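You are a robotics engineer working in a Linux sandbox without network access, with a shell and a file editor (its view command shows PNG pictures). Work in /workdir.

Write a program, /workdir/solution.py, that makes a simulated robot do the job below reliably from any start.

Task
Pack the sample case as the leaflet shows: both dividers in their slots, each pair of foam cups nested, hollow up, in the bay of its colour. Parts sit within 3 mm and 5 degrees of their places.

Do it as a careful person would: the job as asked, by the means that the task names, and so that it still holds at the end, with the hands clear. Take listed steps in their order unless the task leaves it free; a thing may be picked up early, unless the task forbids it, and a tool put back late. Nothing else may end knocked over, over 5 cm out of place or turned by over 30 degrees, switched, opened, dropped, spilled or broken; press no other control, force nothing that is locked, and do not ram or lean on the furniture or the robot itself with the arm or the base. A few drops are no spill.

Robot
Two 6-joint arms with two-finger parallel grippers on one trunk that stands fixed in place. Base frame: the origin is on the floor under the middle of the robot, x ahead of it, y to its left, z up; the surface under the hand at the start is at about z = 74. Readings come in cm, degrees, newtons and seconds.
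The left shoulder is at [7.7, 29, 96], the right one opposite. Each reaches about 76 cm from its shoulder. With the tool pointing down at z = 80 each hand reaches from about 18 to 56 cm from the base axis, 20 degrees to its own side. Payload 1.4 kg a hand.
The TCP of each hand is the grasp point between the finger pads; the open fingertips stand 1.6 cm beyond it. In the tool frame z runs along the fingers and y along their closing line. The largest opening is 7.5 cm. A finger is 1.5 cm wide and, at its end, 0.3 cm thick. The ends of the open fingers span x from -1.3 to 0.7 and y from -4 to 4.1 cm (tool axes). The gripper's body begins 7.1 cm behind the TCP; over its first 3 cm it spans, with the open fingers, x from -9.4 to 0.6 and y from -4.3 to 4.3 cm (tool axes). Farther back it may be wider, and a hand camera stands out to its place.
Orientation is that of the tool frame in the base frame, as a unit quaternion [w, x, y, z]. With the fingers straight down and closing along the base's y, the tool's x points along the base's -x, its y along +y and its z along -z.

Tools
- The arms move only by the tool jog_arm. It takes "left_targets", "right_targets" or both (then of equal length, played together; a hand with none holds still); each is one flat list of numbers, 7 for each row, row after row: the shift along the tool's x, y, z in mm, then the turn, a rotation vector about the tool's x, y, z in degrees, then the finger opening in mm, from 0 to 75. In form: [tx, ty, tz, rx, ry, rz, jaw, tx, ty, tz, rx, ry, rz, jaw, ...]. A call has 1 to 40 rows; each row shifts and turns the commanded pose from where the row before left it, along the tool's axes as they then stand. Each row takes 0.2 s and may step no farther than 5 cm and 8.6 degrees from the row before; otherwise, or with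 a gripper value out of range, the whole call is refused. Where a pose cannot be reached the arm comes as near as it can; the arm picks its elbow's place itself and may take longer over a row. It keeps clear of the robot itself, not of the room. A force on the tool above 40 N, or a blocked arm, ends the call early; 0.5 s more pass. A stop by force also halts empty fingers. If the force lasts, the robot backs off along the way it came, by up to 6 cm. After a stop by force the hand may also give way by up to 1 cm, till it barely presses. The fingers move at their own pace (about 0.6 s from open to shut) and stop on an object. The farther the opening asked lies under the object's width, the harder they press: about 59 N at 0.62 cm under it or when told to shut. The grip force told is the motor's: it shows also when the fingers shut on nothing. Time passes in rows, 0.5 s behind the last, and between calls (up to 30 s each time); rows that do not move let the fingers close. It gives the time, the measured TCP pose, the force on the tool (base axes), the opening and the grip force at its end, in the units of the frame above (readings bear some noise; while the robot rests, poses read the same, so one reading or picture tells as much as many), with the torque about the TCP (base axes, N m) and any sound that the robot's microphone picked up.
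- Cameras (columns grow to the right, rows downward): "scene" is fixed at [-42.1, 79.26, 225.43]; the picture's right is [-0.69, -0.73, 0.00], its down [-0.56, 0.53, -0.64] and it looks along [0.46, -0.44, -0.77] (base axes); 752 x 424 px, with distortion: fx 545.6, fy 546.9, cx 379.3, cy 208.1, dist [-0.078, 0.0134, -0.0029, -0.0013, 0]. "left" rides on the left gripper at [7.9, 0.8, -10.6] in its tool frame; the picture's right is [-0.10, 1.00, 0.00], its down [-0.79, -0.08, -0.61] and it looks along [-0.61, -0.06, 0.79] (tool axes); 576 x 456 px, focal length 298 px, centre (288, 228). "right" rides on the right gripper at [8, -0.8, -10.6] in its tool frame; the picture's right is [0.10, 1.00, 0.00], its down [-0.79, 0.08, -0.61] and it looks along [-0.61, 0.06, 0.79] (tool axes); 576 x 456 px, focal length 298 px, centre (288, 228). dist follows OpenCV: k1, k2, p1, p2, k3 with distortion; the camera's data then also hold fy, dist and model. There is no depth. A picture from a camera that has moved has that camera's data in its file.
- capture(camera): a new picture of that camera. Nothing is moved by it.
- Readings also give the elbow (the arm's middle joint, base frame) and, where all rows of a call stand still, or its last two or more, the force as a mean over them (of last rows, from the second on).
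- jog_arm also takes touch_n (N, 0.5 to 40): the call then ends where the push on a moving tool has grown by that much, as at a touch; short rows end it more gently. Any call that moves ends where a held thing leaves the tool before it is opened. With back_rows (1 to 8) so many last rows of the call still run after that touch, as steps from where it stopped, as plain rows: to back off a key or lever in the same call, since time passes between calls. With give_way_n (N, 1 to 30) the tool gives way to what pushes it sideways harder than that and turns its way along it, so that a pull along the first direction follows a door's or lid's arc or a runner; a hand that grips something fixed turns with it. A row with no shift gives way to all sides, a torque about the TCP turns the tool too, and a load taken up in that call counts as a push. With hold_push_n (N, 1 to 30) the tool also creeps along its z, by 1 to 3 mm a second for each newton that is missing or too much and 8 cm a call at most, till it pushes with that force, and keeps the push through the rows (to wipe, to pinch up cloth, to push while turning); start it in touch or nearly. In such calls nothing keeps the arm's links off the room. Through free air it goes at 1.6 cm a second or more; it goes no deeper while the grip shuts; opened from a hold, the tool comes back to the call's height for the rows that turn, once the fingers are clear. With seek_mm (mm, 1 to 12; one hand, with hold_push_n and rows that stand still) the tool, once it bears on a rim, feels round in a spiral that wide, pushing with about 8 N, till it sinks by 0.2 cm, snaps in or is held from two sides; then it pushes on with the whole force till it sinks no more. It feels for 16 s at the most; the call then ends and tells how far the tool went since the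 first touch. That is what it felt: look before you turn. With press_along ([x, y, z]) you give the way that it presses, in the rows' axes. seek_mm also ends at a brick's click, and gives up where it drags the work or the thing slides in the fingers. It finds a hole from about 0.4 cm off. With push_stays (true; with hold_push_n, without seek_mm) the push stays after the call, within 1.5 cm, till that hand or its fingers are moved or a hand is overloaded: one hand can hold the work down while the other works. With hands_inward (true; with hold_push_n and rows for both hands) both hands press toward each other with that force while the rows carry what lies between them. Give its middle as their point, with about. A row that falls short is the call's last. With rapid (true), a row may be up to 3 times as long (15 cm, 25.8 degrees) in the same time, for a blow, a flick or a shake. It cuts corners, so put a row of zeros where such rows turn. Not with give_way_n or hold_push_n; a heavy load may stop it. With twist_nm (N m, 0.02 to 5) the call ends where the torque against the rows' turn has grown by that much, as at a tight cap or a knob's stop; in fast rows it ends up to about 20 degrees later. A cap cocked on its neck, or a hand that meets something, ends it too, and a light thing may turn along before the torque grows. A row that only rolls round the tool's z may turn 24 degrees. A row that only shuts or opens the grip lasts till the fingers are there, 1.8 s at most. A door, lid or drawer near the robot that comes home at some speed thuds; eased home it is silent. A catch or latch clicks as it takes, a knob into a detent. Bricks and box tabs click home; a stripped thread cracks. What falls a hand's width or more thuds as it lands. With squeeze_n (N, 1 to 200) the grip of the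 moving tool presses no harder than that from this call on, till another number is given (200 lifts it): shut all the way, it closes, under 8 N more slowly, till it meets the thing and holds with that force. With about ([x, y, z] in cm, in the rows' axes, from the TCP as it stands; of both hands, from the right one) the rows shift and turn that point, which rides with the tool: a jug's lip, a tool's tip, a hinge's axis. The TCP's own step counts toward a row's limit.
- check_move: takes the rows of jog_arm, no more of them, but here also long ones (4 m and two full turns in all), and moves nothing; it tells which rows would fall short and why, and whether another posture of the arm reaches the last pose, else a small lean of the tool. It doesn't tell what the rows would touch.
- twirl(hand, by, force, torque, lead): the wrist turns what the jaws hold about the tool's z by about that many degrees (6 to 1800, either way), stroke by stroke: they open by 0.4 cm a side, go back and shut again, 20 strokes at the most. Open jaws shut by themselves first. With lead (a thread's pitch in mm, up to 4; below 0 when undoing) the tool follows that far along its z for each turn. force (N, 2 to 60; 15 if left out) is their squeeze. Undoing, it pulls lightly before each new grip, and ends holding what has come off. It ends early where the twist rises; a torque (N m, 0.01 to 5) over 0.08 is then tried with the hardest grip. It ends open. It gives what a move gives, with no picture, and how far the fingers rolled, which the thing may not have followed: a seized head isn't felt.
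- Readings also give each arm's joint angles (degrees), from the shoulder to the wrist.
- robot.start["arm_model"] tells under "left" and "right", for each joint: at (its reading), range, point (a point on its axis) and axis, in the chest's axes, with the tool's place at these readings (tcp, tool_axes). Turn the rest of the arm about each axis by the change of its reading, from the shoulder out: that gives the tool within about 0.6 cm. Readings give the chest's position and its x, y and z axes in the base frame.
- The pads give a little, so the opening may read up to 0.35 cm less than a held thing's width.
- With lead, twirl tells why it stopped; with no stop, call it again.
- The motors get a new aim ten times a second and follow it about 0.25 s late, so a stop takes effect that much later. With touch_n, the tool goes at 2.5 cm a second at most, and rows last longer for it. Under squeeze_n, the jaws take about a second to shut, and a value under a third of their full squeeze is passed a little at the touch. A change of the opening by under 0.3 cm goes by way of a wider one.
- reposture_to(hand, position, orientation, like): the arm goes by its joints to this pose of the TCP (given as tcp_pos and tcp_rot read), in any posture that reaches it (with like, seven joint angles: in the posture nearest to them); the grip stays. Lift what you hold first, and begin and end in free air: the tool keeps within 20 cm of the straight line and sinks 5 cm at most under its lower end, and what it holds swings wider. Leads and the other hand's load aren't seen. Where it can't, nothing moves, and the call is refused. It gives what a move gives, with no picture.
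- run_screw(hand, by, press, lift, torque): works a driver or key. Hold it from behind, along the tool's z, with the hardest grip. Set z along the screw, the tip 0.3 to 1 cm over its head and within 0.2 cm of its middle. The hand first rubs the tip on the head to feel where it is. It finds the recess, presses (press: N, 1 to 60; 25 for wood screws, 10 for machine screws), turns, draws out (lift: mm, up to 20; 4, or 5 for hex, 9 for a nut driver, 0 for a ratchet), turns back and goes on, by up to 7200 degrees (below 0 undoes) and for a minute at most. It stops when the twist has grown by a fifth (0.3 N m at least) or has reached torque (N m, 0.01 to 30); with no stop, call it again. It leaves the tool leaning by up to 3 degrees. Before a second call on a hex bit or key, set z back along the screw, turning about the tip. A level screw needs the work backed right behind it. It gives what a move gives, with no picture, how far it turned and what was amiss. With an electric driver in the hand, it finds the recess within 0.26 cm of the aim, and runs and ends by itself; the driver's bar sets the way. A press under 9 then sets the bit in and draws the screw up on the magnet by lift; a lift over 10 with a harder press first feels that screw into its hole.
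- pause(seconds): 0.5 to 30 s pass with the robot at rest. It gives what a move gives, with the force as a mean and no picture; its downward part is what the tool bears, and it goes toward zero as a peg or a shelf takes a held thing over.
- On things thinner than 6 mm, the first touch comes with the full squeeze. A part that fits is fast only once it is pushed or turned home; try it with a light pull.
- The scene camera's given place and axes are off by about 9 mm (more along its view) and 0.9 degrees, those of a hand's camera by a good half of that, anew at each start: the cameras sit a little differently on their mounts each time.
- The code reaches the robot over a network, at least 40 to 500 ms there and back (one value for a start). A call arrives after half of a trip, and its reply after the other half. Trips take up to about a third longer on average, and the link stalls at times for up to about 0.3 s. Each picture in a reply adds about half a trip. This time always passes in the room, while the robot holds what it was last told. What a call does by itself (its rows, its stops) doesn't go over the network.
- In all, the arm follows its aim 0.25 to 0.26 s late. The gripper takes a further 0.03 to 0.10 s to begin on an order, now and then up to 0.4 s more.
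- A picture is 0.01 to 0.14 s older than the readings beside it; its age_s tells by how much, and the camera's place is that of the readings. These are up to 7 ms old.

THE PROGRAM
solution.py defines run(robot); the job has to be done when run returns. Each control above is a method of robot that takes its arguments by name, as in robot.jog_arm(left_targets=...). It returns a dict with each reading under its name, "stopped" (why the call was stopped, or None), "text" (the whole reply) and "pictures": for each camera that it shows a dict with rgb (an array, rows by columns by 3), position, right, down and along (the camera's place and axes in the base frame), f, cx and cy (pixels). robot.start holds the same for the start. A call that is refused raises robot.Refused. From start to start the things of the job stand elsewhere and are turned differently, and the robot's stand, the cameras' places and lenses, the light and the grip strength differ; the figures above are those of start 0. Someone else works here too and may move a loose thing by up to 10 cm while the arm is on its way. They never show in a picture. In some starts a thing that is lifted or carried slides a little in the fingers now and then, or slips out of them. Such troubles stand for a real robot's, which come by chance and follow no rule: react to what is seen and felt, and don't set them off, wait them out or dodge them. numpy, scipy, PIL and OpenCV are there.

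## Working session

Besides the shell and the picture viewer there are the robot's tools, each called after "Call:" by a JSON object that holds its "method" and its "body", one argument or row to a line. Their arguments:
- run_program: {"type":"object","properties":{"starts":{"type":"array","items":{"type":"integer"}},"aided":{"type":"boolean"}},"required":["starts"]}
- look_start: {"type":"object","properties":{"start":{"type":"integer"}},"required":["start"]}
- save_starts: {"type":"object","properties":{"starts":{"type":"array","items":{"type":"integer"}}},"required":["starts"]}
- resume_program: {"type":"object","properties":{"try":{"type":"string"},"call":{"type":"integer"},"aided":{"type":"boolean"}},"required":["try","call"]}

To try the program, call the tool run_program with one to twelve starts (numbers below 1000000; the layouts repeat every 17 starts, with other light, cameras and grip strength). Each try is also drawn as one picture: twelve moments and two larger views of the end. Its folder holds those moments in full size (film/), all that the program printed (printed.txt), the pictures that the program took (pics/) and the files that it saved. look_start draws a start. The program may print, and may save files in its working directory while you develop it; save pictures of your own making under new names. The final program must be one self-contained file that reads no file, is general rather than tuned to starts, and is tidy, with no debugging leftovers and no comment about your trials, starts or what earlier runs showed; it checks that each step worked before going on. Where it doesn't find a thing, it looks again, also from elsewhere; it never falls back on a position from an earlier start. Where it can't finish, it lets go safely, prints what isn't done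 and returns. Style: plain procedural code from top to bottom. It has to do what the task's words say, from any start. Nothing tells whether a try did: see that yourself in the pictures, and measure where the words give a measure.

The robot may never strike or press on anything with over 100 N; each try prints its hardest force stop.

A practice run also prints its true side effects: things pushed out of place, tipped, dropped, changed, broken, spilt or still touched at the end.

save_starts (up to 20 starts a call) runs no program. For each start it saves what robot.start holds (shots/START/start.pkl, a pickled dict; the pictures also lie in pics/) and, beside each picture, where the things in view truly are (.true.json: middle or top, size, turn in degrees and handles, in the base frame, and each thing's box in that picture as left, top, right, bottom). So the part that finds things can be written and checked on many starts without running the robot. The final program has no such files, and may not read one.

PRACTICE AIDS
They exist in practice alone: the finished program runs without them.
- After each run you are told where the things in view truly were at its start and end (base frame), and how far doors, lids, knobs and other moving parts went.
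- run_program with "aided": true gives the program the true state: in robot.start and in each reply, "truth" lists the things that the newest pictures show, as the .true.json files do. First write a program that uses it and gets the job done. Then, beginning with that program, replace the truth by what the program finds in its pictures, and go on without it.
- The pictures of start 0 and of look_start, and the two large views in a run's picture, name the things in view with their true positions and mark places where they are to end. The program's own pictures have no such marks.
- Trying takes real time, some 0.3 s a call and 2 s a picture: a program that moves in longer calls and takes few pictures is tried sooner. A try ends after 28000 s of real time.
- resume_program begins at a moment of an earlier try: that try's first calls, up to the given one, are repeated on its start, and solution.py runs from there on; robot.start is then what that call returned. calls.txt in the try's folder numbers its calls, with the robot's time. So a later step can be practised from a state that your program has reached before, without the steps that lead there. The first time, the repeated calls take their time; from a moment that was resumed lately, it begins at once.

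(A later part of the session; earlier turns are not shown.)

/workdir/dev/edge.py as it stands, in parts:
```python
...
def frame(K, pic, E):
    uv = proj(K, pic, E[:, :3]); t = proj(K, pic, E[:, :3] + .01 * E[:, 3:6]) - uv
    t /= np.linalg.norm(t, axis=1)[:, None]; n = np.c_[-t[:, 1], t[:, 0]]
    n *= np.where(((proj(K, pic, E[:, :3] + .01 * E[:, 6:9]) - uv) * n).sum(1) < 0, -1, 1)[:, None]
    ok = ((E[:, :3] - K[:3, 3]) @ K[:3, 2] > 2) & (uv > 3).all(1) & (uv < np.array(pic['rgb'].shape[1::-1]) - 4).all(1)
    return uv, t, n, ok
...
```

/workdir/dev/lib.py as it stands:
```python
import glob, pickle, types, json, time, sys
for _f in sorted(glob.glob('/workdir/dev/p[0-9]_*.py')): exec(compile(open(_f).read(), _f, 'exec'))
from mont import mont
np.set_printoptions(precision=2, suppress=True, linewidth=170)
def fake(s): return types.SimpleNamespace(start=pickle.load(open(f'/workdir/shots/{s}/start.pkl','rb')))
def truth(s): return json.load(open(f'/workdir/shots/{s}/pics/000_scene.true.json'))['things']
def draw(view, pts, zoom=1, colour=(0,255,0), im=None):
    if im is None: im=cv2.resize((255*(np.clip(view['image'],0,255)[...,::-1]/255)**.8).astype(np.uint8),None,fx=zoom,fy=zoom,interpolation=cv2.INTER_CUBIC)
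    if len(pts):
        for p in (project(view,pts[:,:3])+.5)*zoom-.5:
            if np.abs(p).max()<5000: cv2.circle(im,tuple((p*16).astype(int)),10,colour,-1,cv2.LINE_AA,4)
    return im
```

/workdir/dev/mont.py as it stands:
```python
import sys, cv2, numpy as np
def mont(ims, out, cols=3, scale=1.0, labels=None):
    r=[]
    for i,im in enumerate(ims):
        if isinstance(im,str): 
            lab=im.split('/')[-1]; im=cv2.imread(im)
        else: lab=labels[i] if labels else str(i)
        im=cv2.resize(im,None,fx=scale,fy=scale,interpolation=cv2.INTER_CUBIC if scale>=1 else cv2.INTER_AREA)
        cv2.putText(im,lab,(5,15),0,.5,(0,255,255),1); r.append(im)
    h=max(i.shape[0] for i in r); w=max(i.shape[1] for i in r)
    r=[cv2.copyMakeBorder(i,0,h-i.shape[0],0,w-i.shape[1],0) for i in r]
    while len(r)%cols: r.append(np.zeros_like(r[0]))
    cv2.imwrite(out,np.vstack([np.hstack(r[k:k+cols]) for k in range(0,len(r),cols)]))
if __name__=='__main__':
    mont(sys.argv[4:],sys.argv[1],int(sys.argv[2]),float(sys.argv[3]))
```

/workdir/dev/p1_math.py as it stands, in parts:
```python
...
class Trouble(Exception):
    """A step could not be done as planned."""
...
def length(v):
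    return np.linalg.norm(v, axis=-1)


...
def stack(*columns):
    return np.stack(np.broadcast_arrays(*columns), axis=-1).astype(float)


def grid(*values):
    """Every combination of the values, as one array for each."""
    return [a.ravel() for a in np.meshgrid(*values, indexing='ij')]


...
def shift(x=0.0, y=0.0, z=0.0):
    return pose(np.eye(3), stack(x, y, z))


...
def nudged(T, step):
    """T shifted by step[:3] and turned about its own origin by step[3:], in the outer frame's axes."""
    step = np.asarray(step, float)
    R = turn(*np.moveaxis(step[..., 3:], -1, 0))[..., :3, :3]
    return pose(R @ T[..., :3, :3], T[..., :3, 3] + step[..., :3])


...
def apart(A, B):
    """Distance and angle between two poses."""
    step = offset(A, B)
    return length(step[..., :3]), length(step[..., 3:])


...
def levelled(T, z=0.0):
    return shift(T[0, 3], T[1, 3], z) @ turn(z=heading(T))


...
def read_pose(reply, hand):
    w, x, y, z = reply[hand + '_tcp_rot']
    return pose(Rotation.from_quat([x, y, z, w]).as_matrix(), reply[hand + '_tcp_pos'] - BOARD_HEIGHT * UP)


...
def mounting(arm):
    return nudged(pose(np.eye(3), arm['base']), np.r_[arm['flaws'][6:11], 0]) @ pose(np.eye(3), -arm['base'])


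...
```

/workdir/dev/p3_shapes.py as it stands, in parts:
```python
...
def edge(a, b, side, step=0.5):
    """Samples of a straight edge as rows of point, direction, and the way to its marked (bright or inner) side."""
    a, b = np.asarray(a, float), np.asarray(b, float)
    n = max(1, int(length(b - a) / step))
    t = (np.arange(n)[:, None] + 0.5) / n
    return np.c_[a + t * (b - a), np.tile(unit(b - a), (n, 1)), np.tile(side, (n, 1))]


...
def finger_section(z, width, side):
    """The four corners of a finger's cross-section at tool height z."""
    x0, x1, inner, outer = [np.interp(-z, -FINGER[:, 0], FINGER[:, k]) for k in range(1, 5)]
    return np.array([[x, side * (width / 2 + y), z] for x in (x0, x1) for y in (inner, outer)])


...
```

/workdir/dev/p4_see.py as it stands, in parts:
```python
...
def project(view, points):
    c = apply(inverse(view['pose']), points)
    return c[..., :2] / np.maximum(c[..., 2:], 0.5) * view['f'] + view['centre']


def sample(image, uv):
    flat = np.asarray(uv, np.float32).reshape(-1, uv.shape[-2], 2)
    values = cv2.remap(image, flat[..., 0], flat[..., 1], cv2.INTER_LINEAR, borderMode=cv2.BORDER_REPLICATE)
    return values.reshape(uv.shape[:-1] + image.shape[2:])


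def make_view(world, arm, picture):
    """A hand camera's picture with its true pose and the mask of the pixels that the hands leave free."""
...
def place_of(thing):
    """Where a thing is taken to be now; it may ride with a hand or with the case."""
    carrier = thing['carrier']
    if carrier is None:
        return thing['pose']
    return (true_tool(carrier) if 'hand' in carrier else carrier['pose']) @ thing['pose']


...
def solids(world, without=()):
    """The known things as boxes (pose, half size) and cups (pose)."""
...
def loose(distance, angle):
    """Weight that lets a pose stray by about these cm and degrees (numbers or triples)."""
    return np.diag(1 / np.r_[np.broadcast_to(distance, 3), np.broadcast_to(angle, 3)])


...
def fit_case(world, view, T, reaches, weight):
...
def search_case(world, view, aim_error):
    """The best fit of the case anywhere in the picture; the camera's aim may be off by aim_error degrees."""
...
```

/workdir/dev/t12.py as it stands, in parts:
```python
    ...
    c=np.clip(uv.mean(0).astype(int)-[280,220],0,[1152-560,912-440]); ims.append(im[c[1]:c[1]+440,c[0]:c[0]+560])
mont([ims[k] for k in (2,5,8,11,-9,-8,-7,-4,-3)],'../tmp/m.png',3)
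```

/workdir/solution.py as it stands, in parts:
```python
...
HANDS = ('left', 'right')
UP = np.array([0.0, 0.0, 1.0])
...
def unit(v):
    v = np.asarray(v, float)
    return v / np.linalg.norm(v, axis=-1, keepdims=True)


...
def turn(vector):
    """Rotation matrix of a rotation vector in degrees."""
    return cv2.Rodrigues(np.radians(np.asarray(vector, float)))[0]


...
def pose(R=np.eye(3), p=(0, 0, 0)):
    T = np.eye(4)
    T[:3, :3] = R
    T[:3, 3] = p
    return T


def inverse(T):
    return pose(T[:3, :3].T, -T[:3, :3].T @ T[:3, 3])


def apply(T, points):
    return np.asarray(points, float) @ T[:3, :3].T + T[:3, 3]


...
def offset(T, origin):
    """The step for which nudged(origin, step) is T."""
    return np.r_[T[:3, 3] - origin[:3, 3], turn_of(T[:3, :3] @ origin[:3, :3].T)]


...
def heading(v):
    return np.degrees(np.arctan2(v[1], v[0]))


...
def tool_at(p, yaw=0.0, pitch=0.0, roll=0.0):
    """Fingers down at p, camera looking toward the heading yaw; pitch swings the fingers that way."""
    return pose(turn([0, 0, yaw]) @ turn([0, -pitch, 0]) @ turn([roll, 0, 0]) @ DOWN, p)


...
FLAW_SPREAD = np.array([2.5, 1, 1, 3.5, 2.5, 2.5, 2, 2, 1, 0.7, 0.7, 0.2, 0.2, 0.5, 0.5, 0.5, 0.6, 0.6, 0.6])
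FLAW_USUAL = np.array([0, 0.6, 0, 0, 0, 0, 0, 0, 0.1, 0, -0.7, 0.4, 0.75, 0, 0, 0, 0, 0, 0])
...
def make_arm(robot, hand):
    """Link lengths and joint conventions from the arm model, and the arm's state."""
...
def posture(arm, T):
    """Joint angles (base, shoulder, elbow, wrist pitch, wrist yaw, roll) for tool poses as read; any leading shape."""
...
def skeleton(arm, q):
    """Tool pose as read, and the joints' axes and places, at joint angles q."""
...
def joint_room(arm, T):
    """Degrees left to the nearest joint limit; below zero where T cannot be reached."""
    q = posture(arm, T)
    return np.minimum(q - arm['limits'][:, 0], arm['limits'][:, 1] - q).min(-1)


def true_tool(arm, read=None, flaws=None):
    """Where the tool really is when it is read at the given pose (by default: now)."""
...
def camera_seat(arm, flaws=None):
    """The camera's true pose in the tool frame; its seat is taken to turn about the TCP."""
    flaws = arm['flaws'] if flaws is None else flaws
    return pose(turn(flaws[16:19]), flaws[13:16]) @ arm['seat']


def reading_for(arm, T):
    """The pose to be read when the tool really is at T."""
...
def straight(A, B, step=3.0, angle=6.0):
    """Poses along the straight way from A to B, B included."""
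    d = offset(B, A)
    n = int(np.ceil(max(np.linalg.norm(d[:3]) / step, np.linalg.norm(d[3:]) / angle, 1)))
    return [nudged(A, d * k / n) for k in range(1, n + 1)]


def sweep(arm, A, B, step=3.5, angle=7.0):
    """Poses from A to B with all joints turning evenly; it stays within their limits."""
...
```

```bash
cd /workdir/dev; cat > p5_plan.py <<'E'


# ---------------------------------------------------------------- keeping clear

# Balls (x, y, z, radius) around the gripper's body, the wrist and the camera, in the tool frame.
HAND_BALLS = np.array([[x, y, z, 2.3] for x in (-8.4, -4.6, -0.9) for y in (-3.3, 0, 3.3) for z in (-7.6, -9)]
                      + [[-4.4, 0, -11.5, 4], [-4.4, 0, -14, 4], [-4.4, 0, -16.6, 4.5],
                         [2, 0, -11.5, 2], [5, 0, -11.5, 2], [8.3, 0, -11.2, 3]])
PLATFORM = (shift(3, 0, 6), np.array([10.5, 44, 5]))
# The space kept free for the leaflet behind the case and for the room's walls beside the table, from the case.
SURROUNDINGS = [(shift(13.5, 0, -0.8) @ turn(y=24) @ shift(10, 0, 14), np.array([10, 35, 17.5])),
                (shift(0, 82, 0), np.array([90, 20, 90])), (shift(0, -82, 0), np.array([90, 20, 90]))]
CLUTTER_TOP = 5.5


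def arm_balls(arm, T):
    """Centres and radii of balls that cover the hand's body and the arm's links at the true tool pose T."""
    _, places, axes = skeleton(arm, posture(arm, inverse(mounting(arm)) @ T))
    shares = np.array([[0, 0.5, 0.5], [0, 1, 0], [0.25, 0.75, 0], [0.5, 0.5, 0], [0.75, 0.25, 0], [1, 0, 0]])
    links = np.concatenate([shares @ places, places[..., 2:, :] + 4.2 * axes[..., 1:, :]], axis=-2)
    links = links @ mounting(arm)[:3, :3].T + mounting(arm)[:3, 3]
    return (np.concatenate([apply(T, HAND_BALLS[:, :3]), links], axis=-2),
            np.r_[HAND_BALLS[:, 3], 5, 5, 5, 5, 5, 6.5, 4.5])


def finger_points(width):
    heights = np.r_[np.arange(TIP, -1.6, -0.3), -2, -2.7, -3.5, -4.1, -4.7, -6]
    return np.vstack([finger_section(z, width, side) for z in heights for side in (-1, 1)])


def distance_to(points, boxes=(), cups=(), floor=0.0):
    """Signed distance from each point to the nearest solid; cups count as filled."""
    distance = points[..., 2] - floor
    for T, half in boxes:
        out = np.abs(apply(inverse(T), points)) - half
        distance = np.minimum(distance, length(np.maximum(out, 0)) + np.minimum(out.max(-1), 0))
    for T in cups:
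        local = apply(inverse(T), points)
        distance = np.minimum(distance, np.maximum(length(local - CUP_BALL * UP) - CUP_BALL, local[..., 2] - CUP_TOP))
    return distance


def clearance(world, arm, T, width, gripped=None, floor=0.0, load=None):
    """Least gap between the arm at each pose T and all that is known. The fingers may touch the thing `gripped`;
    `load` are points in the tool frame that go along."""
    balls, radii = arm_balls(arm, T)
    fine = apply(T, finger_points(width) if load is None else np.vstack([finger_points(width), load]))
    fixed = [(world['platform'] @ PLATFORM[0], PLATFORM[1])] + [(world['home'] @ S, half) for S, half in SURROUNDINGS]
    boxes, cups = solids(world, [arm['thing'], gripped])
    gap = distance_to(fine, boxes + fixed, cups, floor).min(-1)
    boxes, cups = solids(world, [arm['thing']])
    gap = np.minimum(gap, (distance_to(balls, boxes + fixed, cups, floor) - radii).min(-1))
    other = next(each for each in world['arms'] if each is not arm)
    far, far_radii = arm_balls(other, true_tool(other))
    tips = apply(true_tool(other), finger_points(other['width'])[::9])
    if other['thing'] is not None:
        tips = np.vstack([tips, apply(place_of(other['thing']), SKIN[other['thing']['kind']][::3])])
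    far, far_radii = np.vstack([far, tips]), np.r_[far_radii, np.ones(len(tips))]
    near = np.concatenate([balls, fine[..., ::9, :]], axis=-2)
    radii = np.r_[radii, np.ones(near.shape[-2] - len(radii))]
    between = length(near[..., None, :] - far) - radii[:, None] - far_radii
    return np.minimum(gap, between.min((-1, -2)) - 2.5)


def airborne_gap(world, arm, T):
    """Clearance of the arm with its load when it has to stay above everything on the table."""
    thing = arm['thing']
    load = None if thing is None else apply(thing['pose'], SKIN[thing['kind']])
    return clearance(world, arm, T, max(arm['width'], 2), floor=CLUTTER_TOP, load=load) - world['doubt']


def effort(arm, reads):
    return length((posture(arm, reads) - posture(arm, arm['read'])) * [1, 1, 1, 0.6, 0.6, 0.4])


def route(world, arm, goal):
    """Poses that take the arm through free air to the pose `goal` as read, or None."""
    ends = posture(arm, np.array([arm['read'], goal]))
    needed = min(0.6, airborne_gap(world, arm, true_tool(arm, np.array([arm['read'], goal]))).min() - 0.1)
    random = np.random.default_rng(0)
    ways = [ends]
    for size in np.linspace(0.15, 1, 120):
        bend = size * (random.normal(size=6) * [10, 12, 15, 15, 15, 10] - [0, 20, 0, 0, 0, 0])
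        inner = np.linspace(*ends, 7)[[1, 5]] + bend
        ways.append(np.vstack([ends[0], np.clip(inner, arm['limits'][:, 0] + 3, arm['limits'][:, 1] - 3), ends[1]]))
    for way in ways:
        path = sweep(arm, way)
        if airborne_gap(world, arm, true_tool(arm, path)).min() >= needed:
            return path
    return None


def travel(world, arm, choices, jaw=None):
    """Go through free air to the first of the true tool poses that there is a way to."""
    for T in np.reshape(choices, (-1, 4, 4))[:4]:
        goal = reading_for(arm, T)
        path = route(world, arm, goal) if joint_room(arm, goal) > 0.5 else None
        if path is None:
            continue
        stopped = jog(arm, path, jaw, rest=1)
        distance, angle = apart(goal, arm['read'])
        if stopped or distance > 1.5 or angle > 4:
            raise Trouble(f"the {arm['hand']} arm did not get where it was sent")
        return T
    raise Trouble(f"no free way for the {arm['hand']} arm")


def best_first(world, arm, poses, penalty=0.0, room=5.0):
    """Those of the poses in free air that the arm can take, the cheapest first."""
    reads = reading_for(arm, poses)
    cost = penalty + effort(arm, reads) / 100
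    order = np.argsort(np.where(joint_room(arm, reads) > room, cost, np.inf))[:(joint_room(arm, reads) > room).sum()]
    for k in range(0, len(order), 60):
        some = poses[order[k:k + 60]]
        free = airborne_gap(world, arm, some) > 0.7
        if free.any():
            return some[free]
    return poses[:0]


def viewpoints(arm, target, distance, slant, yaw, twist=0.0):
    """Tool poses that show the target in the free upper part of the picture, slanting from above toward yaw."""
    ray = arm['seat'][:3, :3] @ unit([0, -0.4, 1])
    aimed = tool_at(*target, yaw, slant - np.degrees(np.arctan2(-ray[0], ray[2])))
    back = np.multiply.outer(distance, ray) + arm['seat'][:3, 3]
    return aimed @ turn(*np.multiply.outer(ray, twist)) @ pose(np.eye(3), -back)


def park(world, arm):
    """Fold the arm out to its own side, clear of the other one's work."""
    side = arm['side']
    if side * true_tool(arm)[1, 3] < 40 or true_tool(arm)[2, 3] < 15:
        x, y, z, pitch = grid([20, 24], [43, 46], [20, 23], [5, 15])
        travel(world, arm, best_first(world, arm, tool_at(x, side * y, z, side * 25, pitch)))


def take_over(world, arm):
    park(world, next(each for each in world['arms'] if each is not arm))
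E
cat > p6_calib.py <<'E'


# ---------------------------------------------------------------- learning the arms' flaws from the case

def convincing(fit, count=120):
    return fit['share'] > 0.6 and fit['count'] > count


def sighting(arm, view, fit):
    """What one picture of the case says: the reading, the case as the camera saw it, and the weight of that."""
    spread = np.linalg.inv(fit['information'] + 1e-6 * np.eye(6)) + np.linalg.inv(loose(0.06, 0.12) ** 2)
    return dict(arm=arm, read=view['read'], seen=inverse(view['pose']) @ fit['pose'],
                weight=np.linalg.cholesky(np.linalg.inv(spread)).T)


def calibrate(world, sightings):
    """Fit both arms' flaws and the case's place to the sightings. Gives the worst misfit, in standard deviations."""
    def adopt(values):
        world['case']['pose'] = shift(*values[:2]) @ turn(z=values[2])
        misfits = []
        for arm, flaws in zip(world['arms'], values[3:].reshape(2, -1)):
            arm['flaws'] = FLAW_USUAL + FLAW_SPREAD * flaws
            own = [s for s in sightings if s['arm'] is arm]
            if own:
                read, seen, weight = [np.array([s[key] for s in own]) for key in ('read', 'seen', 'weight')]
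                miss = offset(true_tool(arm, read) @ camera_seat(arm) @ seen, world['case']['pose'])
                misfits.append(np.einsum('nij,nj->ni', weight, miss))
        return np.vstack(misfits)

    case = world['case']['pose']
    start = np.r_[case[:2, 3], heading(case), *[(arm['flaws'] - FLAW_USUAL) / FLAW_SPREAD for arm in world['arms']]]
    best = least_squares(lambda values: np.r_[adopt(values).ravel(), values[3:]], start, max_nfev=5).x
    return np.abs(adopt(best)).max()


def first_sighting(world, arm):
    """Look for the case from one high viewpoint after another."""
    for x, y in itertools.product((44, 56, 34), (0, 18, -18)):
        distance, slant, yaw = grid([36, 40, 44], [25, 32, 39, 46], np.arange(-60, 61, 10))
        target = [x, y, 0] if world['case']['pose'] is None else world['case']['pose'][:3, 3] + [x - 44, y, 0]
        choices = best_first(world, arm, viewpoints(arm, target, distance, slant, yaw), (distance + slant) / 30)
        if not len(choices):
            continue
        travel(world, arm, choices, jaw=0)
        view = look(world, arm)
        fit = search_case(world, view, 4)
        if convincing(fit, 250):
            if world['case']['pose'] is None:
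                world['home'] = world['case']['pose'] = levelled(fit['pose'])
            return sighting(arm, view, fit)
    raise Trouble('the case is not to be seen')


def further_sighting(world, arm, sightings):
    """See the case from the posture that differs most from those so far."""
    distance, slant, yaw, twist = grid([24, 29, 34], [5, 18, 31, 44], np.arange(-180, 180, 15), [-40, -20, 0, 20, 40])
    poses = viewpoints(arm, world['case']['pose'][:3, 3], distance, slant, yaw, twist)
    earlier = posture(arm, np.array([s['read'] for s in sightings if s['arm'] is arm]))
    novelty = length((posture(arm, poses)[:, None] - earlier) * [2, 1.5, 1, 1, 1, 0.5]).min(1)
    travel(world, arm, best_first(world, arm, poses, -np.minimum(novelty, 45 * len(earlier)), room=10))
    view = look(world, arm)
    fit = fit_case(world, view, world['case']['pose'], (10, 7, 5, 3, 2, 2), loose(1.5, 3))
    if not convincing(fit, 200):
        fit = search_case(world, view, 3)
    return [sighting(arm, view, fit)] if convincing(fit, 200) else []


def learn_arms(world):
    """Calibrate both arms on the case; begin anew if the pictures disagree, as when the case is moved meanwhile."""
    for _ in range(3):
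        sightings = []
        for arm, count in zip(world['arms'] * 2, (6, 7, 1)):
            take_over(world, arm)
            for _ in range(count):
                known = sum(s['arm'] is arm for s in sightings)
                world['doubt'] = 2.5 if known < 3 else 1.0
                sightings += further_sighting(world, arm, sightings) if known else [first_sighting(world, arm)]
                misfit = calibrate(world, sightings)
                log('calib', arm['hand'], len(sightings), misfit, world['case']['pose'][:2, 3], heading(world['case']['pose']))
        if misfit < 5 and len(sightings) >= 11:
            left, right = [apply(mounting(arm), arm['base']) - arm['base'] for arm in world['arms']]
            world.update(doubt=0.0, platform=shift(*(left + right) / 2) @ turn(z=right[0] - left[0]))
            return
    raise Trouble('the pictures of the case do not agree with each other')


def make_world(robot):
    return dict(arms=[make_arm(robot, hand) for hand in HANDS], case=dict(pose=None), things=[], home=shift(38),
                platform=np.eye(4), doubt=2.5)
E
cat > dbg.py <<'E'


import pickle as _pk, time as _time
np.set_printoptions(precision=2, suppress=True, linewidth=200)
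_LOG = open('log.txt', 'w')
_VIEWS = []
def log(*a):
    print(*[round(x, 2) if isinstance(x, float) else x for x in a], file=_LOG, flush=True)
def _snap(world):
    import copy
    w = dict(world, arms=[{k: v for k, v in a.items()} for a in world['arms']])
    robots = [a['robot'] for a in world['arms']]
    for a in world['arms']: a['robot'] = None
    w = copy.deepcopy(world)
    for a, r in zip(world['arms'], robots): a['robot'] = r
    return w
_N = [0]
def look(world, arm):
    import inspect
    reply = arm['robot'].capture(camera=arm['hand'])
    picture = reply['pictures'][arm['hand']]
    who = '<'.join(f.function for f in inspect.stack()[1:4])
    _pk.dump(dict(world=_snap(world), hand=arm['hand'], picture=picture, who=who, truth=reply.get('truth')), open('view%03d.pkl' % _N[0], 'wb'))
    log('[view %d]' % _N[0], arm['hand'], who)
    world['truth'] = reply.get('truth')
    _N[0] += 1
    return make_view(world, arm, picture)
E
cat > x5.py <<'E'


def run(robot):
    world = make_world(robot)
    learn_arms(world)
    for a in world['arms']: log(a['flaws'])
    log(world['platform'])
    L, R = world['arms']
    cx, cy = world['case']['pose'][:2, 3]
    for a in (L, R):
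        take_over(world, a)
        d, s, y = grid([22, 26], [45, 55, 65], [-a['side'] * k for k in (90, 100, 110, 120)])
        travel(world, a, best_first(world, a, viewpoints(a, [15, cy, 8], d, s, y), -s / 10))
        look(world, a)
        d, s, y, t = grid([26, 30], [0, 10, 20], [-a['side'] * k for k in (60, 90, 120)], [0, 20, -20])
        travel(world, a, best_first(world, a, viewpoints(a, [15, cy, 8], d, s, y, t), s / 10))
        look(world, a)
    travel(world, R, tool_at(24, cy, 14, 90))
    for x in (24, 22, 20, 19, 17.7, 16):
        path = reading_for(R, np.concatenate([straight(true_tool(R), tool_at(x, cy, 14, 90), 3), straight(tool_at(x, cy, 14, 90), tool_at(x, cy, 3, 90), 1)]))
        poses = np.array([R['read'], *path])
        rows = offset(inverse(poses[:-1]) @ poses[1:], np.eye(4)) * [10, 10, 10, 1, 1, 1]
        r = robot.check_move(right_targets=np.c_[rows, np.full(len(rows), 12)].ravel().tolist())
        log(x, len(rows), path[-1][:3, 3], joint_room(R, path).min(), r['text'][:600])
    for a in (R, L):
        take_over(world, a)
        for tx in (-9, 7):
            for ty in (21, 38):
                d, s, y, t = grid([30, 34], [0, 10, 20, 30, 40], np.arange(-180, 180, 15), [0, 20, -20])
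                travel(world, a, best_first(world, a, viewpoints(a, [cx + tx, cy + a['side'] * ty, 2], d, s, y, t), s / 15 - d / 20))
                look(world, a)
E
cat > build.sh <<'E'
#!/bin/bash
cd /workdir/dev; cat p[0-9]_*.py "$@" > ../solution.py; python3 -m py_compile ../solution.py
E
chmod +x build.sh; ./build.sh dbg.py x5.py
cat >> lib.py <<'E'
def log(*a): print(*[round(x, 2) if isinstance(x, float) else x for x in a])
def saved(run, n):
    d=pickle.load(open(f'/workdir/runs/{run}/view{n:03d}.pkl','rb')); W=d['world']; a=[x for x in W['arms'] if x['hand']==d['hand']][0]
    return W,a,make_view(W,a,d['picture']),d
E
cat > t14.py <<'E'
from lib import *
for s in (0,5,11):
    r=fake(s); W=make_world(r)
    def jog(arm,path=(),jaw=None,rest=0,**o):
        arm['read']=path[-1]; print(arm['hand'],len(path),true_tool(arm)[:3,3],posture(arm,arm['read']))
    for a in W['arms']:
        t=time.time(); take_over(W,a)
        distance, slant, yaw = grid([36, 40, 44], [25, 32, 39, 46], np.arange(-60, 61, 10))
        ch=best_first(W,a,viewpoints(a,[44,0,0],distance,slant,yaw),(distance+slant)/30); travel(W,a,ch); print(time.time()-t)
E
python3 t14.py
```

```text
Traceback (most recent call last):
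  File "/workdir/dev/t14.py", line 9, in <module>
    ch=best_first(W,a,viewpoints(a,[44,0,0],distance,slant,yaw),(distance+slant)/30); travel(W,a,ch); print(time.time()-t)
                                                                                      ~~~~~~^^^^^^^^
  File "/workdir/dev/p5_plan.py", line 100, in travel
    stopped = jog(arm, path, jaw, rest=1)
  File "/workdir/dev/p2_move.py", line 17, in jog
    reply = arm['robot'].jog_arm(**{hand + '_targets': rows[k:k + 40].ravel().tolist()}, **options)
            ^^^^^^^^^^^^^^^^^^^^
AttributeError: 'types.SimpleNamespace' object has no attribute 'jog_arm'
```

```bash
cd /workdir/dev; cat >> lib.py <<'E'
class Fake:
    Refused=RuntimeError
    def __init__(s,n):
        s.start=fake(n).start; s.T={h:read_pose(s.start,h) for h in HANDS}; s.w={h:7.5 for h in HANDS}; s.rows=0
    def jog_arm(s,left_targets=None,right_targets=None,**o):
        h='left' if left_targets else 'right'
        for r in np.reshape(left_targets or right_targets,(-1,7)):
            assert length(r[:3])<50 and length(r[3:6])<8.6,r
            s.T[h]=s.T[h]@nudged(np.eye(4),r[:6]/[10,10,10,1,1,1]); s.w[h]=r[6]/10; s.rows+=1
        q=Rotation.from_matrix(s.T[h][:3,:3]).as_quat()
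        return {'stopped':None,h+'_tcp_pos':s.T[h][:3,3]+BOARD_HEIGHT*UP,h+'_tcp_rot':q[[3,0,1,2]],h+'_gripper_width':s.w[h]}
E
cat > t14.py <<'E'
from lib import *
for s in range(17):
    r=Fake(s); W=make_world(r); t=time.time()
    for a in W['arms']:
        take_over(W,a)
        distance, slant, yaw = grid([36, 40, 44], [25, 32, 39, 46], np.arange(-60, 61, 10))
        ch=best_first(W,a,viewpoints(a,[44,0,0],distance,slant,yaw),(distance+slant)/30); travel(W,a,ch)
        print(s,a['hand'],true_tool(a)[:3,3],posture(a,a['read']),r.rows,round(time.time()-t,2))
E
python3 t14.py
```

```text
0 left [36.78  4.46 22.48] [-39.56  23.02  64.24  76.59   2.23   9.31] 8 0.03
0 right [40.61 -4.31 23.53] [36.9  40.87 33.74 96.36  2.49 12.87] 45 0.08
1 left [36.13  3.09 22.47] [-41.78  24.32  62.32  78.12   5.5   21.12] 18 0.05
1 right [39.87 -3.77 23.39] [37.66 39.8  35.87 95.11  0.8   2.25] 54 0.1
2 left [37.62  5.57 22.49] [-37.47  22.91  64.4   76.37  -1.12  -2.31] 25 0.04
2 right [39.68 -3.75 23.4 ] [37.83 39.34 36.61 94.83  0.77  2.08] 60 0.09
3 left [37.64  5.63 22.49] [-37.39  22.89  64.45  76.37  -1.14  -2.39] 9 0.03
3 right [40.4  -4.4  23.39] [36.98 39.95 35.63 95.44  2.47 12.8 ] 43 0.07
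4 left [36.71  4.42 22.47] [-39.66  23.14  64.05  76.85   2.23   9.41] 22 0.04
4 right [39.7  -3.69 23.42] [37.87 39.68 35.98 95.16  0.76  2.04] 57 0.08
5 left [36.78  4.46 22.46] [-39.6   23.13  64.1   76.7    2.23   9.35] 23 0.04
5 right [39.77 -3.69 23.42] [37.82 39.7  35.96 95.07  0.78  2.09] 58 0.09
6 left [36.77  4.34 22.47] [-39.73  23.32  63.79  76.84   2.26   9.48] 22 0.04
6 right [39.76 -3.89 23.38] [37.61 39.42 36.52 94.95  0.8   2.29] 57 0.08
7 left [36.74  4.46 22.44] [-39.6   23.1   64.14  76.75   2.22   9.35] 8 0.03
7 right [40.4  -4.41 23.43] [36.98 40.01 35.39 95.63  2.47 12.8 ] 42 0.07
8 left [36.11  3.07 22.46] [-41.8   24.45  62.09  78.29   5.48  21.14] 16 0.04
8 right [39.7  -3.86 23.38] [37.7  39.16 36.96 94.64  0.79  2.21] 52 0.09
9 left [40.49  4.45 23.31] [-36.86  40.29  35.18  95.68  -2.46 -12.92] 32 0.04
9 right [39.89 -3.82 23.41] [37.6  39.88 35.65 95.25  0.81  2.31] 69 0.09
10 left [35.34  1.69 22.74] [-44.07  25.86  59.33  81.12   8.53  33.12] 14 0.04
10 right [39.7  -3.79 23.37] [37.79 39.32 36.73 94.73  0.78  2.12] 50 0.08
11 left [40.48  4.39 23.38] [-36.94  40.12  35.33  95.54  -2.48 -12.84] 28 0.04
11 right [39.77 -3.89 23.4 ] [37.62 39.24 36.76 94.73  0.81  2.28] 65 0.09
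12 left [36.78  4.33 22.47] [-39.74  23.23  63.91  76.71   2.28   9.48] 21 0.04
12 right [39.8  -3.96 23.35] [37.53 39.16 37.   94.61  0.82  2.37] 57 0.08
13 left [40.47  4.52 23.32] [-36.79  39.91  35.85  95.34  -2.48 -12.99] 34 0.04
13 right [39.71 -3.73 23.38] [37.87 39.73 35.99 95.17  0.76  2.04] 71 0.09
14 left [36.78  4.44 22.47] [-39.59  23.13  64.09  76.72   2.23   9.34] 8 0.02
14 right [40.55 -4.5  23.4 ] [36.77 40.23 35.09 95.72  2.49 13.01] 43 0.07
15 left [37.64  5.6  22.49] [-37.41  22.98  64.32  76.48  -1.13  -2.37] 24 0.04
15 right [39.86 -3.78 23.43] [37.67 39.92 35.61 95.3   0.79  2.24] 59 0.09
16 left [39.17  2.98 23.33] [-38.64  39.51  36.46  94.9    0.93   8.6 ] 8 0.02
16 right [40.41 -4.42 23.43] [36.96 40.07 35.31 95.72  2.45 12.82] 46 0.07
```

```bash
cd /workdir/dev; python3 - <<'E'
s=open('p6_calib.py').read()
s=s.replace("""    for _ in range(3):
        sightings = []""","""    for attempt in range(3):
        sightings = []""")
s=s.replace("""                misfit = calibrate(world, sightings)
""","""                misfit = calibrate(world, sightings)
                if attempt == 0 and misfit < 5:
                    world['home'] = world['case']['pose']
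""")
open('p6_calib.py','w').write(s)
E
./build.sh dbg.py x5.py
```

```text
(no output)
```

Call:
{"method": "run_program", "body": {
  "starts": [5,0,11,1]
}}

```text
start 5: the program ran to its end; ended at 119 s after 64 calls; force stops 0; side effects: none; picture: runs/007_start5/film.png
truly, at the start (base frame, cm): slotted divider middle [21.2, 5.5, 77.0], turned -90.0 degrees; slotted divider middle [17.7, 5.5, 77.0], turned -90.0 degrees; foam cup middle [39.0, 25.5, 76.6], turned -90.0 degrees; foam cup middle [25.0, -14.5, 76.6], turned -10.0 degrees; foam cup middle [42.1, -30.1, 76.6], turned 178.0 degrees; foam cup middle [22.8, 41.8, 76.6], turned -14.0 degrees; foam cup middle [39.7, -17.6, 76.6], turned 103.0 degrees; foam cup middle [25.0, 25.5, 76.6], turned 84.0 degrees; foam cup middle [46.4, 38.9, 76.6], turned 113.0 degrees; foam cup middle [20.3, -34.2, 76.6], turned -37.0 degrees; sample case middle [36.0, 5.5, 77.3], turned -90.0 degrees; sample case board middle [32.0, 5.5, 75.1], turned -90.0 degrees; sample case leaflet middle [61.7, -4.0, 87.3], turned -95.0 degrees
truly, at the end (base frame, cm): slotted divider middle [21.2, 5.5, 77.0], turned -90.0 degrees; slotted divider middle [17.7, 5.5, 77.0], turned -90.0 degrees; foam cup middle [39.0, 25.5, 76.6], turned -90.0 degrees; foam cup middle [25.0, -14.5, 76.6], turned -10.0 degrees; foam cup middle [42.1, -30.1, 76.6], turned 178.0 degrees; foam cup middle [22.8, 41.8, 76.6], turned -14.0 degrees; foam cup middle [39.7, -17.6, 76.6], turned 103.0 degrees; foam cup middle [25.0, 25.5, 76.6], turned 84.0 degrees; foam cup middle [46.4, 38.9, 76.6], turned 113.0 degrees; foam cup middle [20.3, -34.2, 76.6], turned -37.0 degrees

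start 0: the program ran to its end; ended at 140 s after 63 calls; force stops 0; side effects: none; picture: runs/007_start0/film.png
truly, at the start (base frame, cm): slotted divider middle [31.2, -4.5, 77.0], turned -90.0 degrees; slotted divider middle [27.7, -4.5, 77.0], turned -90.0 degrees; foam cup middle [49.1, 20.0, 76.6], turned 113.0 degrees; foam cup middle [33.1, -23.6, 76.6], turned 96.0 degrees; foam cup middle [52.4, -46.6, 76.6], turned -177.0 degrees; foam cup middle [34.4, 39.7, 76.3], turned 89.0 degrees; foam cup middle [49.0, -24.5, 76.6], turned 4.0 degrees; foam cup middle [28.3, 22.9, 76.6], turned -103.0 degrees; foam cup middle [52.3, 36.9, 76.6], turned -85.0 degrees; foam cup middle [32.1, -38.7, 76.6], turned -110.0 degrees; sample case board middle [42.0, -4.5, 75.1], turned -90.0 degrees; sample case middle [46.0, -4.5, 77.3], turned -90.0 degrees
truly, at the end (base frame, cm): slotted divider middle [31.2, -4.5, 77.0], turned -90.0 degrees; slotted divider middle [27.7, -4.5, 77.0], turned -90.0 degrees; foam cup middle [49.1, 20.0, 76.6], turned 113.0 degrees; foam cup middle [33.1, -23.6, 76.6], turned 96.0 degrees; foam cup middle [52.4, -46.6, 76.6], turned -177.0 degrees; foam cup middle [34.4, 39.7, 76.3], turned 89.0 degrees; foam cup middle [49.0, -24.5, 76.6], turned 4.0 degrees; foam cup middle [28.3, 22.9, 76.6], turned -103.0 degrees; foam cup middle [52.3, 36.9, 76.6], turned -85.0 degrees; foam cup middle [32.1, -38.7, 76.6], turned -110.0 degrees

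start 11: the program crashed; ended at 34 s after 13 calls; force stops 0; side effects: none; picture: runs/007_start11/film.png
truly, at the start (base frame, cm): slotted divider middle [36.2, -9.5, 77.0], turned -90.0 degrees; slotted divider middle [32.7, -9.5, 77.0], turned -90.0 degrees; foam cup middle [54.0, 10.5, 76.6], turned -90.0 degrees; foam cup middle [40.0, -29.5, 76.6], turned -10.0 degrees; foam cup middle [48.8, -51.8, 76.6], turned 104.0 degrees; foam cup middle [45.8, 26.1, 76.6], turned 166.0 degrees; foam cup middle [54.0, -29.5, 76.6], turned 4.0 degrees; foam cup middle [36.5, 9.0, 76.6], turned 1.0 degrees; foam cup middle [62.8, 23.3, 76.6], turned 162.0 degrees; foam cup middle [34.6, -44.0, 76.6], turned -175.0 degrees; sample case board middle [47.0, -9.5, 75.1], turned -90.0 degrees; sample case middle [51.0, -9.5, 77.3], turned -90.0 degrees
truly, at the end (base frame, cm): slotted divider middle [36.2, -9.5, 77.0], turned -90.0 degrees; slotted divider middle [32.7, -9.5, 77.0], turned -90.0 degrees; foam cup middle [54.0, 10.5, 76.6], turned -90.0 degrees; foam cup middle [40.0, -29.5, 76.6], turned -10.0 degrees; foam cup middle [48.8, -51.8, 76.6], turned 104.0 degrees; foam cup middle [45.8, 26.1, 76.6], turned 166.0 degrees; foam cup middle [54.0, -29.5, 76.6], turned 4.0 degrees; foam cup middle [36.5, 9.0, 76.6], turned 1.0 degrees; foam cup middle [62.8, 23.3, 76.6], turned 162.0 degrees; foam cup middle [34.6, -44.0, 76.6], turned -175.0 degrees; sample case middle [51.0, -9.5, 77.3], turned -90.0 degrees; sample case board middle [47.0, -9.5, 75.1], turned -90.0 degrees; sample case leaflet middle [76.1, -13.3, 87.3], turned -88.0 degrees
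Traceback (most recent call last):
  File "solution.py", line 804, in run
    learn_arms(world)
    ~~~~~~~~~~^^^^^^^
  File "solution.py", line 754, in learn_arms
    take_over(world, arm)
    ~~~~~~~~~^^^^^^^^^^^^
  File "solution.py", line 681, in take_over
    park(world, next(each for each in world['arms'] if each is not arm))
    ~~~~^^^^^^^^^^^^^^^^^^^^^^^^^^^^^^^^^^^^^^^^^^^^^^^^^^^^^^^^^^^^^^^^
  File "solution.py", line 677, in park
    travel(world, arm, best_first(world, arm, tool_at(x, side * y, z, side * 25, pitch)))
    ~~~~~~^^^^^^^^^^^^^^^^^^^^^^^^^^^^^^^^^^^^^^^^^^^^^^^^^^^^^^^^^^^^^^^^^^^^^^^^^^^^^^^
  File "solution.py", line 648, in travel
    raise Trouble(f"no free way for the {arm['hand']} arm")
<run_path>.Trouble: no free way for the left arm

start 1: the program crashed; ended at 30 s after 13 calls; force stops 0; side effects: none; picture: runs/007_start1/film.png
truly, at the start (base frame, cm): slotted divider middle [26.2, -9.5, 77.0], turned -90.0 degrees; slotted divider middle [22.7, -9.5, 77.0], turned -90.0 degrees; foam cup middle [44.0, 10.5, 76.6], turned -90.0 degrees; foam cup middle [28.8, -36.2, 76.6], turned -57.0 degrees; foam cup middle [47.6, -47.2, 76.6], turned -154.0 degrees; foam cup middle [28.2, 25.6, 76.6], turned -144.0 degrees; foam cup middle [44.0, -29.5, 76.6], turned 4.0 degrees; foam cup middle [30.0, 10.5, 76.6], turned 84.0 degrees; foam cup middle [47.2, 29.9, 76.6], turned -157.0 degrees; foam cup middle [28.6, -53.6, 76.3], turned 158.0 degrees; sample case board middle [37.0, -9.5, 75.1], turned -90.0 degrees; sample case middle [41.0, -9.5, 77.3], turned -90.0 degrees
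truly, at the end (base frame, cm): slotted divider middle [26.2, -9.5, 77.0], turned -90.0 degrees; slotted divider middle [22.7, -9.5, 77.0], turned -90.0 degrees; foam cup middle [44.0, 10.5, 76.6], turned -90.0 degrees; foam cup middle [28.8, -36.2, 76.6], turned -57.0 degrees; foam cup middle [47.6, -47.2, 76.6], turned -154.0 degrees; foam cup middle [28.2, 25.6, 76.6], turned -144.0 degrees; foam cup middle [44.0, -29.5, 76.6], turned 4.0 degrees; foam cup middle [30.0, 10.5, 76.6], turned 84.0 degrees; foam cup middle [47.2, 29.9, 76.6], turned -157.0 degrees; foam cup middle [28.6, -53.6, 76.3], turned 158.0 degrees; sample case middle [41.0, -9.5, 77.3], turned -90.0 degrees; sample case board middle [37.0, -9.5, 75.1], turned -90.0 degrees; sample case leaflet middle [70.0, -16.1, 87.3], turned -86.0 degrees
Traceback (most recent call last):
  File "solution.py", line 804, in run
    learn_arms(world)
    ~~~~~~~~~~^^^^^^^
  File "solution.py", line 754, in learn_arms
    take_over(world, arm)
    ~~~~~~~~~^^^^^^^^^^^^
  File "solution.py", line 681, in take_over
    park(world, next(each for each in world['arms'] if each is not arm))
    ~~~~^^^^^^^^^^^^^^^^^^^^^^^^^^^^^^^^^^^^^^^^^^^^^^^^^^^^^^^^^^^^^^^^
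  File "solution.py", line 677, in park
    travel(world, arm, best_first(world, arm, tool_at(x, side * y, z, side * 25, pitch)))
    ~~~~~~^^^^^^^^^^^^^^^^^^^^^^^^^^^^^^^^^^^^^^^^^^^^^^^^^^^^^^^^^^^^^^^^^^^^^^^^^^^^^^^
  File "solution.py", line 648, in travel
    raise Trouble(f"no free way for the {arm['hand']} arm")
<run_path>.Trouble: no free way for the left arm
```

```bash
cd /workdir/dev; grep -v '^\[view' ../runs/007_start5/log.txt | cut -c1-700; grep -v '^\[view' ../runs/007_start0/log.txt | head -17; cat > t15.py <<'E'
from lib import *
ims=[]
for run,ns in (('007_start5',(14,15,16,17)),('007_start0',(14,16))):
  for n in ns:
    W,a,v,d=saved(run,n)
    P=W['platform']@PLATFORM[0]; h=PLATFORM[1]
    pts=np.vstack([edge(h*[1,-1,z],h*[1,1,z],UP,1)[:,:3] for z in (-1,1)])
    im=draw(v,apply(P,pts)); draw(v,apply(W['case']['pose'],RIM_EDGES[:,:3]),im=im,colour=(0,0,255)); ims.append(im)
mont(ims,'../tmp/m.png',3)
E
python3 t15.py
```

```text
calib left 1 0.05 [37.16  5.46] 2.14
calib left 2 0.36 [37.73  5.15] -0.65
calib left 3 0.47 [37.82  5.24] -0.61
calib left 4 0.85 [37.77  5.18] -0.76
calib left 5 1.01 [37.76  5.16] -0.65
calib left 6 1.23 [37.76  5.14] -0.63
calib right 7 1.22 [37.29  4.96] -0.75
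calib right 8 1.22 [37.25  5.19] -0.57
calib right 9 1.22 [37.46  5.33] -0.33
calib right 10 1.22 [37.51  5.42] -0.3
calib right 11 1.22 [37.53  5.45] -0.26
calib right 12 1.22 [37.51  5.44] -0.3
calib right 13 1.22 [37.5   5.44] -0.31
calib left 14 1.33 [37.47  5.47] -0.3
[ 0.33  0.15 -0.21 -4.1  -1.93 -2.08 -0.36  0.11  0.32  0.57 -0.44  0.36  0.72 -0.17  0.23 -0.1  -0.39 -0.13  0.09]
[-0.69  0.49 -0.23 -1.96  1.42 -0.01  0.36 -0.11  0.13 -0.23 -0.71  0.29  0.73 -0.37  0.35  0.93 -0.43  0.7  -0.04]
[[ 1.   -0.01  0.   -0.  ]
 [ 0.01  1.    0.   -0.  ]
 [ 0.    0.    1.    0.22]
 [ 0.    0.    0.    1.  ]]
24 12 [23.05  4.94  3.25] 18.23 every row is in reach
22 12 [21.09  4.91  3.27] 19.47 every row is in reach
20 13 [19.13  4.89  3.28] 19.3 right hand would fall short: row 12, 13 (row 12: the arm would meet the robot's body; short by 0.9 cm and 0.0 degrees; no clear posture reaches the last pose from here; it does with the tool turned by [0.0, 15.0, 0.0] degrees about the base axes)
19 13 [18.15  4.89  3.29] 19.57 right hand would fall short: row 9, 10, 11, 12, 13 (row 9: the arm would meet the robot's body; short by 0.4 cm and 0.0 degrees; no clear posture reaches the last pose from here; it does with the tool turned by [0.0, 30.0, -1.0] degrees about the base axes)
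17.7 14 [16.88  4.87  3.3 ] 19.29 right hand would fall short: row 7, 8, 9, 10, 11, 12, 13, 14 (row 7: the arm would meet the robot's body; short by 0.9 cm and 0.0 degrees; no clear posture reaches the last pose from here; it does with the tool turned by [0.0, 30.0, -1.0] degrees about the base axes)
16 14 [15.21  4.86  3.32] 19.6 right hand would fall short: row 5, 6, 7, 8, 9, 10, 11, 12, 13, 14 (row 5: the arm would meet the robot's body; short by 0.7 cm and 0.0 degrees; no clear posture reaches the last pose from here)
calib left 1 0.04 [47.25 -3.9 ] 1.06
calib left 2 0.3 [46.59 -4.76] -1.18
calib left 3 0.68 [47.13 -5.01] -1.41
calib left 4 0.91 [47.03 -4.95] -0.75
calib left 5 1.09 [47.03 -4.97] -0.64
calib left 6 1.21 [47.02 -5.01] -0.79
calib right 7 1.21 [46.  -5.3] -1.52
calib right 8 1.22 [46.34 -5.13] -0.8
calib right 9 1.22 [46.46 -5.02] -0.74
calib right 10 1.22 [46.53 -4.98] -0.68
calib right 11 1.22 [46.49 -4.99] -0.71
calib right 12 1.4 [46.47 -5.01] -0.71
calib right 13 1.41 [46.47 -5.02] -0.7
calib left 14 1.41 [46.46 -5.03] -0.66
[-0.    1.12  0.23 -3.51 -1.96 -1.25 -0.61 -0.03  0.53  0.65 -1.12  0.34  0.73  0.05 -0.28  0.67 -0.19  0.1   0.1 ]
[-0.65  0.59  0.14  0.84  0.04  2.9   0.61  0.03  0.1  -0.17 -0.78  0.34  0.72 -0.41  0.19 -0.3  -0.14  0.51 -0.19]
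[[ 1.   -0.02  0.   -0.  ]
```

View /workdir/tmp/m.png

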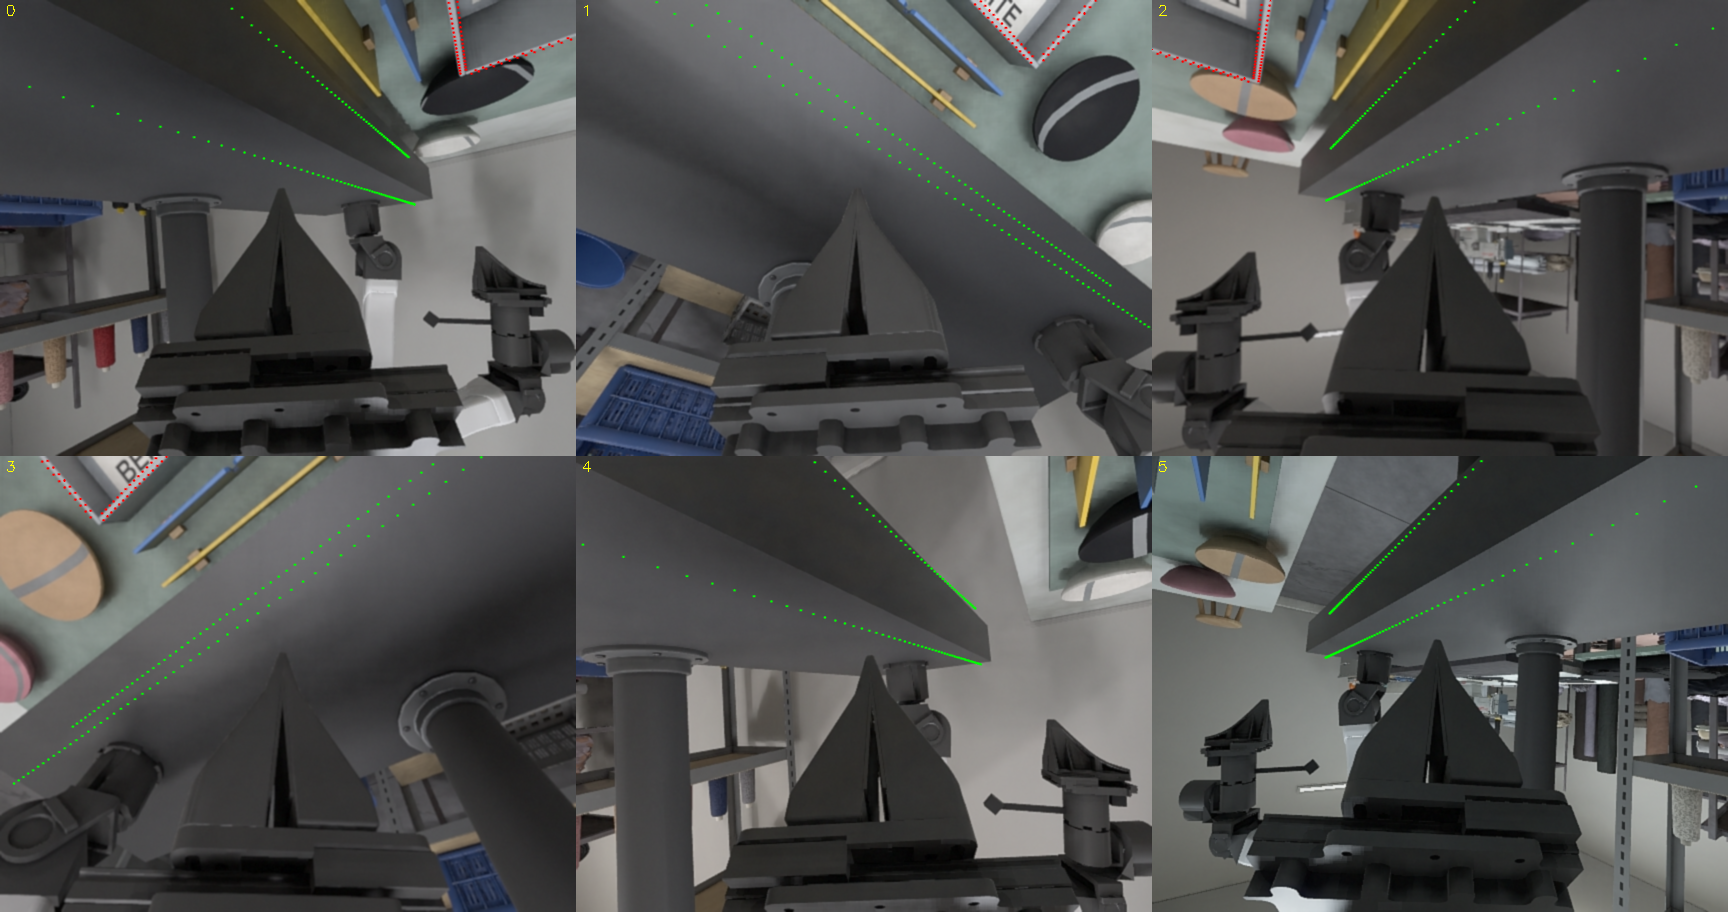

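```bash
cd /workdir/dev; cat > t15.py <<'E'
from lib import *
for run,s in (('007_start5',5),('007_start0',0)):
  c=[t for t in truth(s) if t['name']=='sample case'][0]['centre']
  ims=[]
  for n in (14,15,16,17):
    W,a,v,d=saved(run,n); v['pose']=shift(c[0],c[1])@inverse(W['case']['pose'])@v['pose']
    g=np.log(v['image'].mean(2)+10); gx,gy=cv2.Sobel(g,-1,1,0),cv2.Sobel(g,-1,0,1)
    X,Z=np.meshgrid(np.arange(12,20,.02),np.arange(14,0,-.02)); S=np.zeros(X.shape); N=S+1e-3
    for y in np.arange(-40,40,2.):
        P=stack(X,y,Z); uv=project(v,P); t=unit(project(v,P+[0,.1,0])-uv); ok=sample(v['free'],uv)*((P-v['pose'][:3,3])@v['pose'][:3,2]>3)
        S+=ok*(sample(gx,uv)*t[...,1]-sample(gy,uv)*t[...,0]); N+=ok
    ims.append(np.clip(np.abs(S)/np.maximum(N,8)*500,0,255))
  im=np.dstack([ims[0],np.maximum(ims[1],ims[3]),ims[2]]).astype(np.uint8).copy()
  for x in range(12,20):
    for z in range(14): cv2.circle(im,(int((x-12)/.02),int((14-z)/.02)),2,(255,255,255),-1)
  cv2.imwrite(f'../tmp/p{s}.png',im)
mont(['../tmp/p5.png','../tmp/p0.png'],'../tmp/m.png',2,1.3)
E
python3 t15.py
```

```text
(no output)
```

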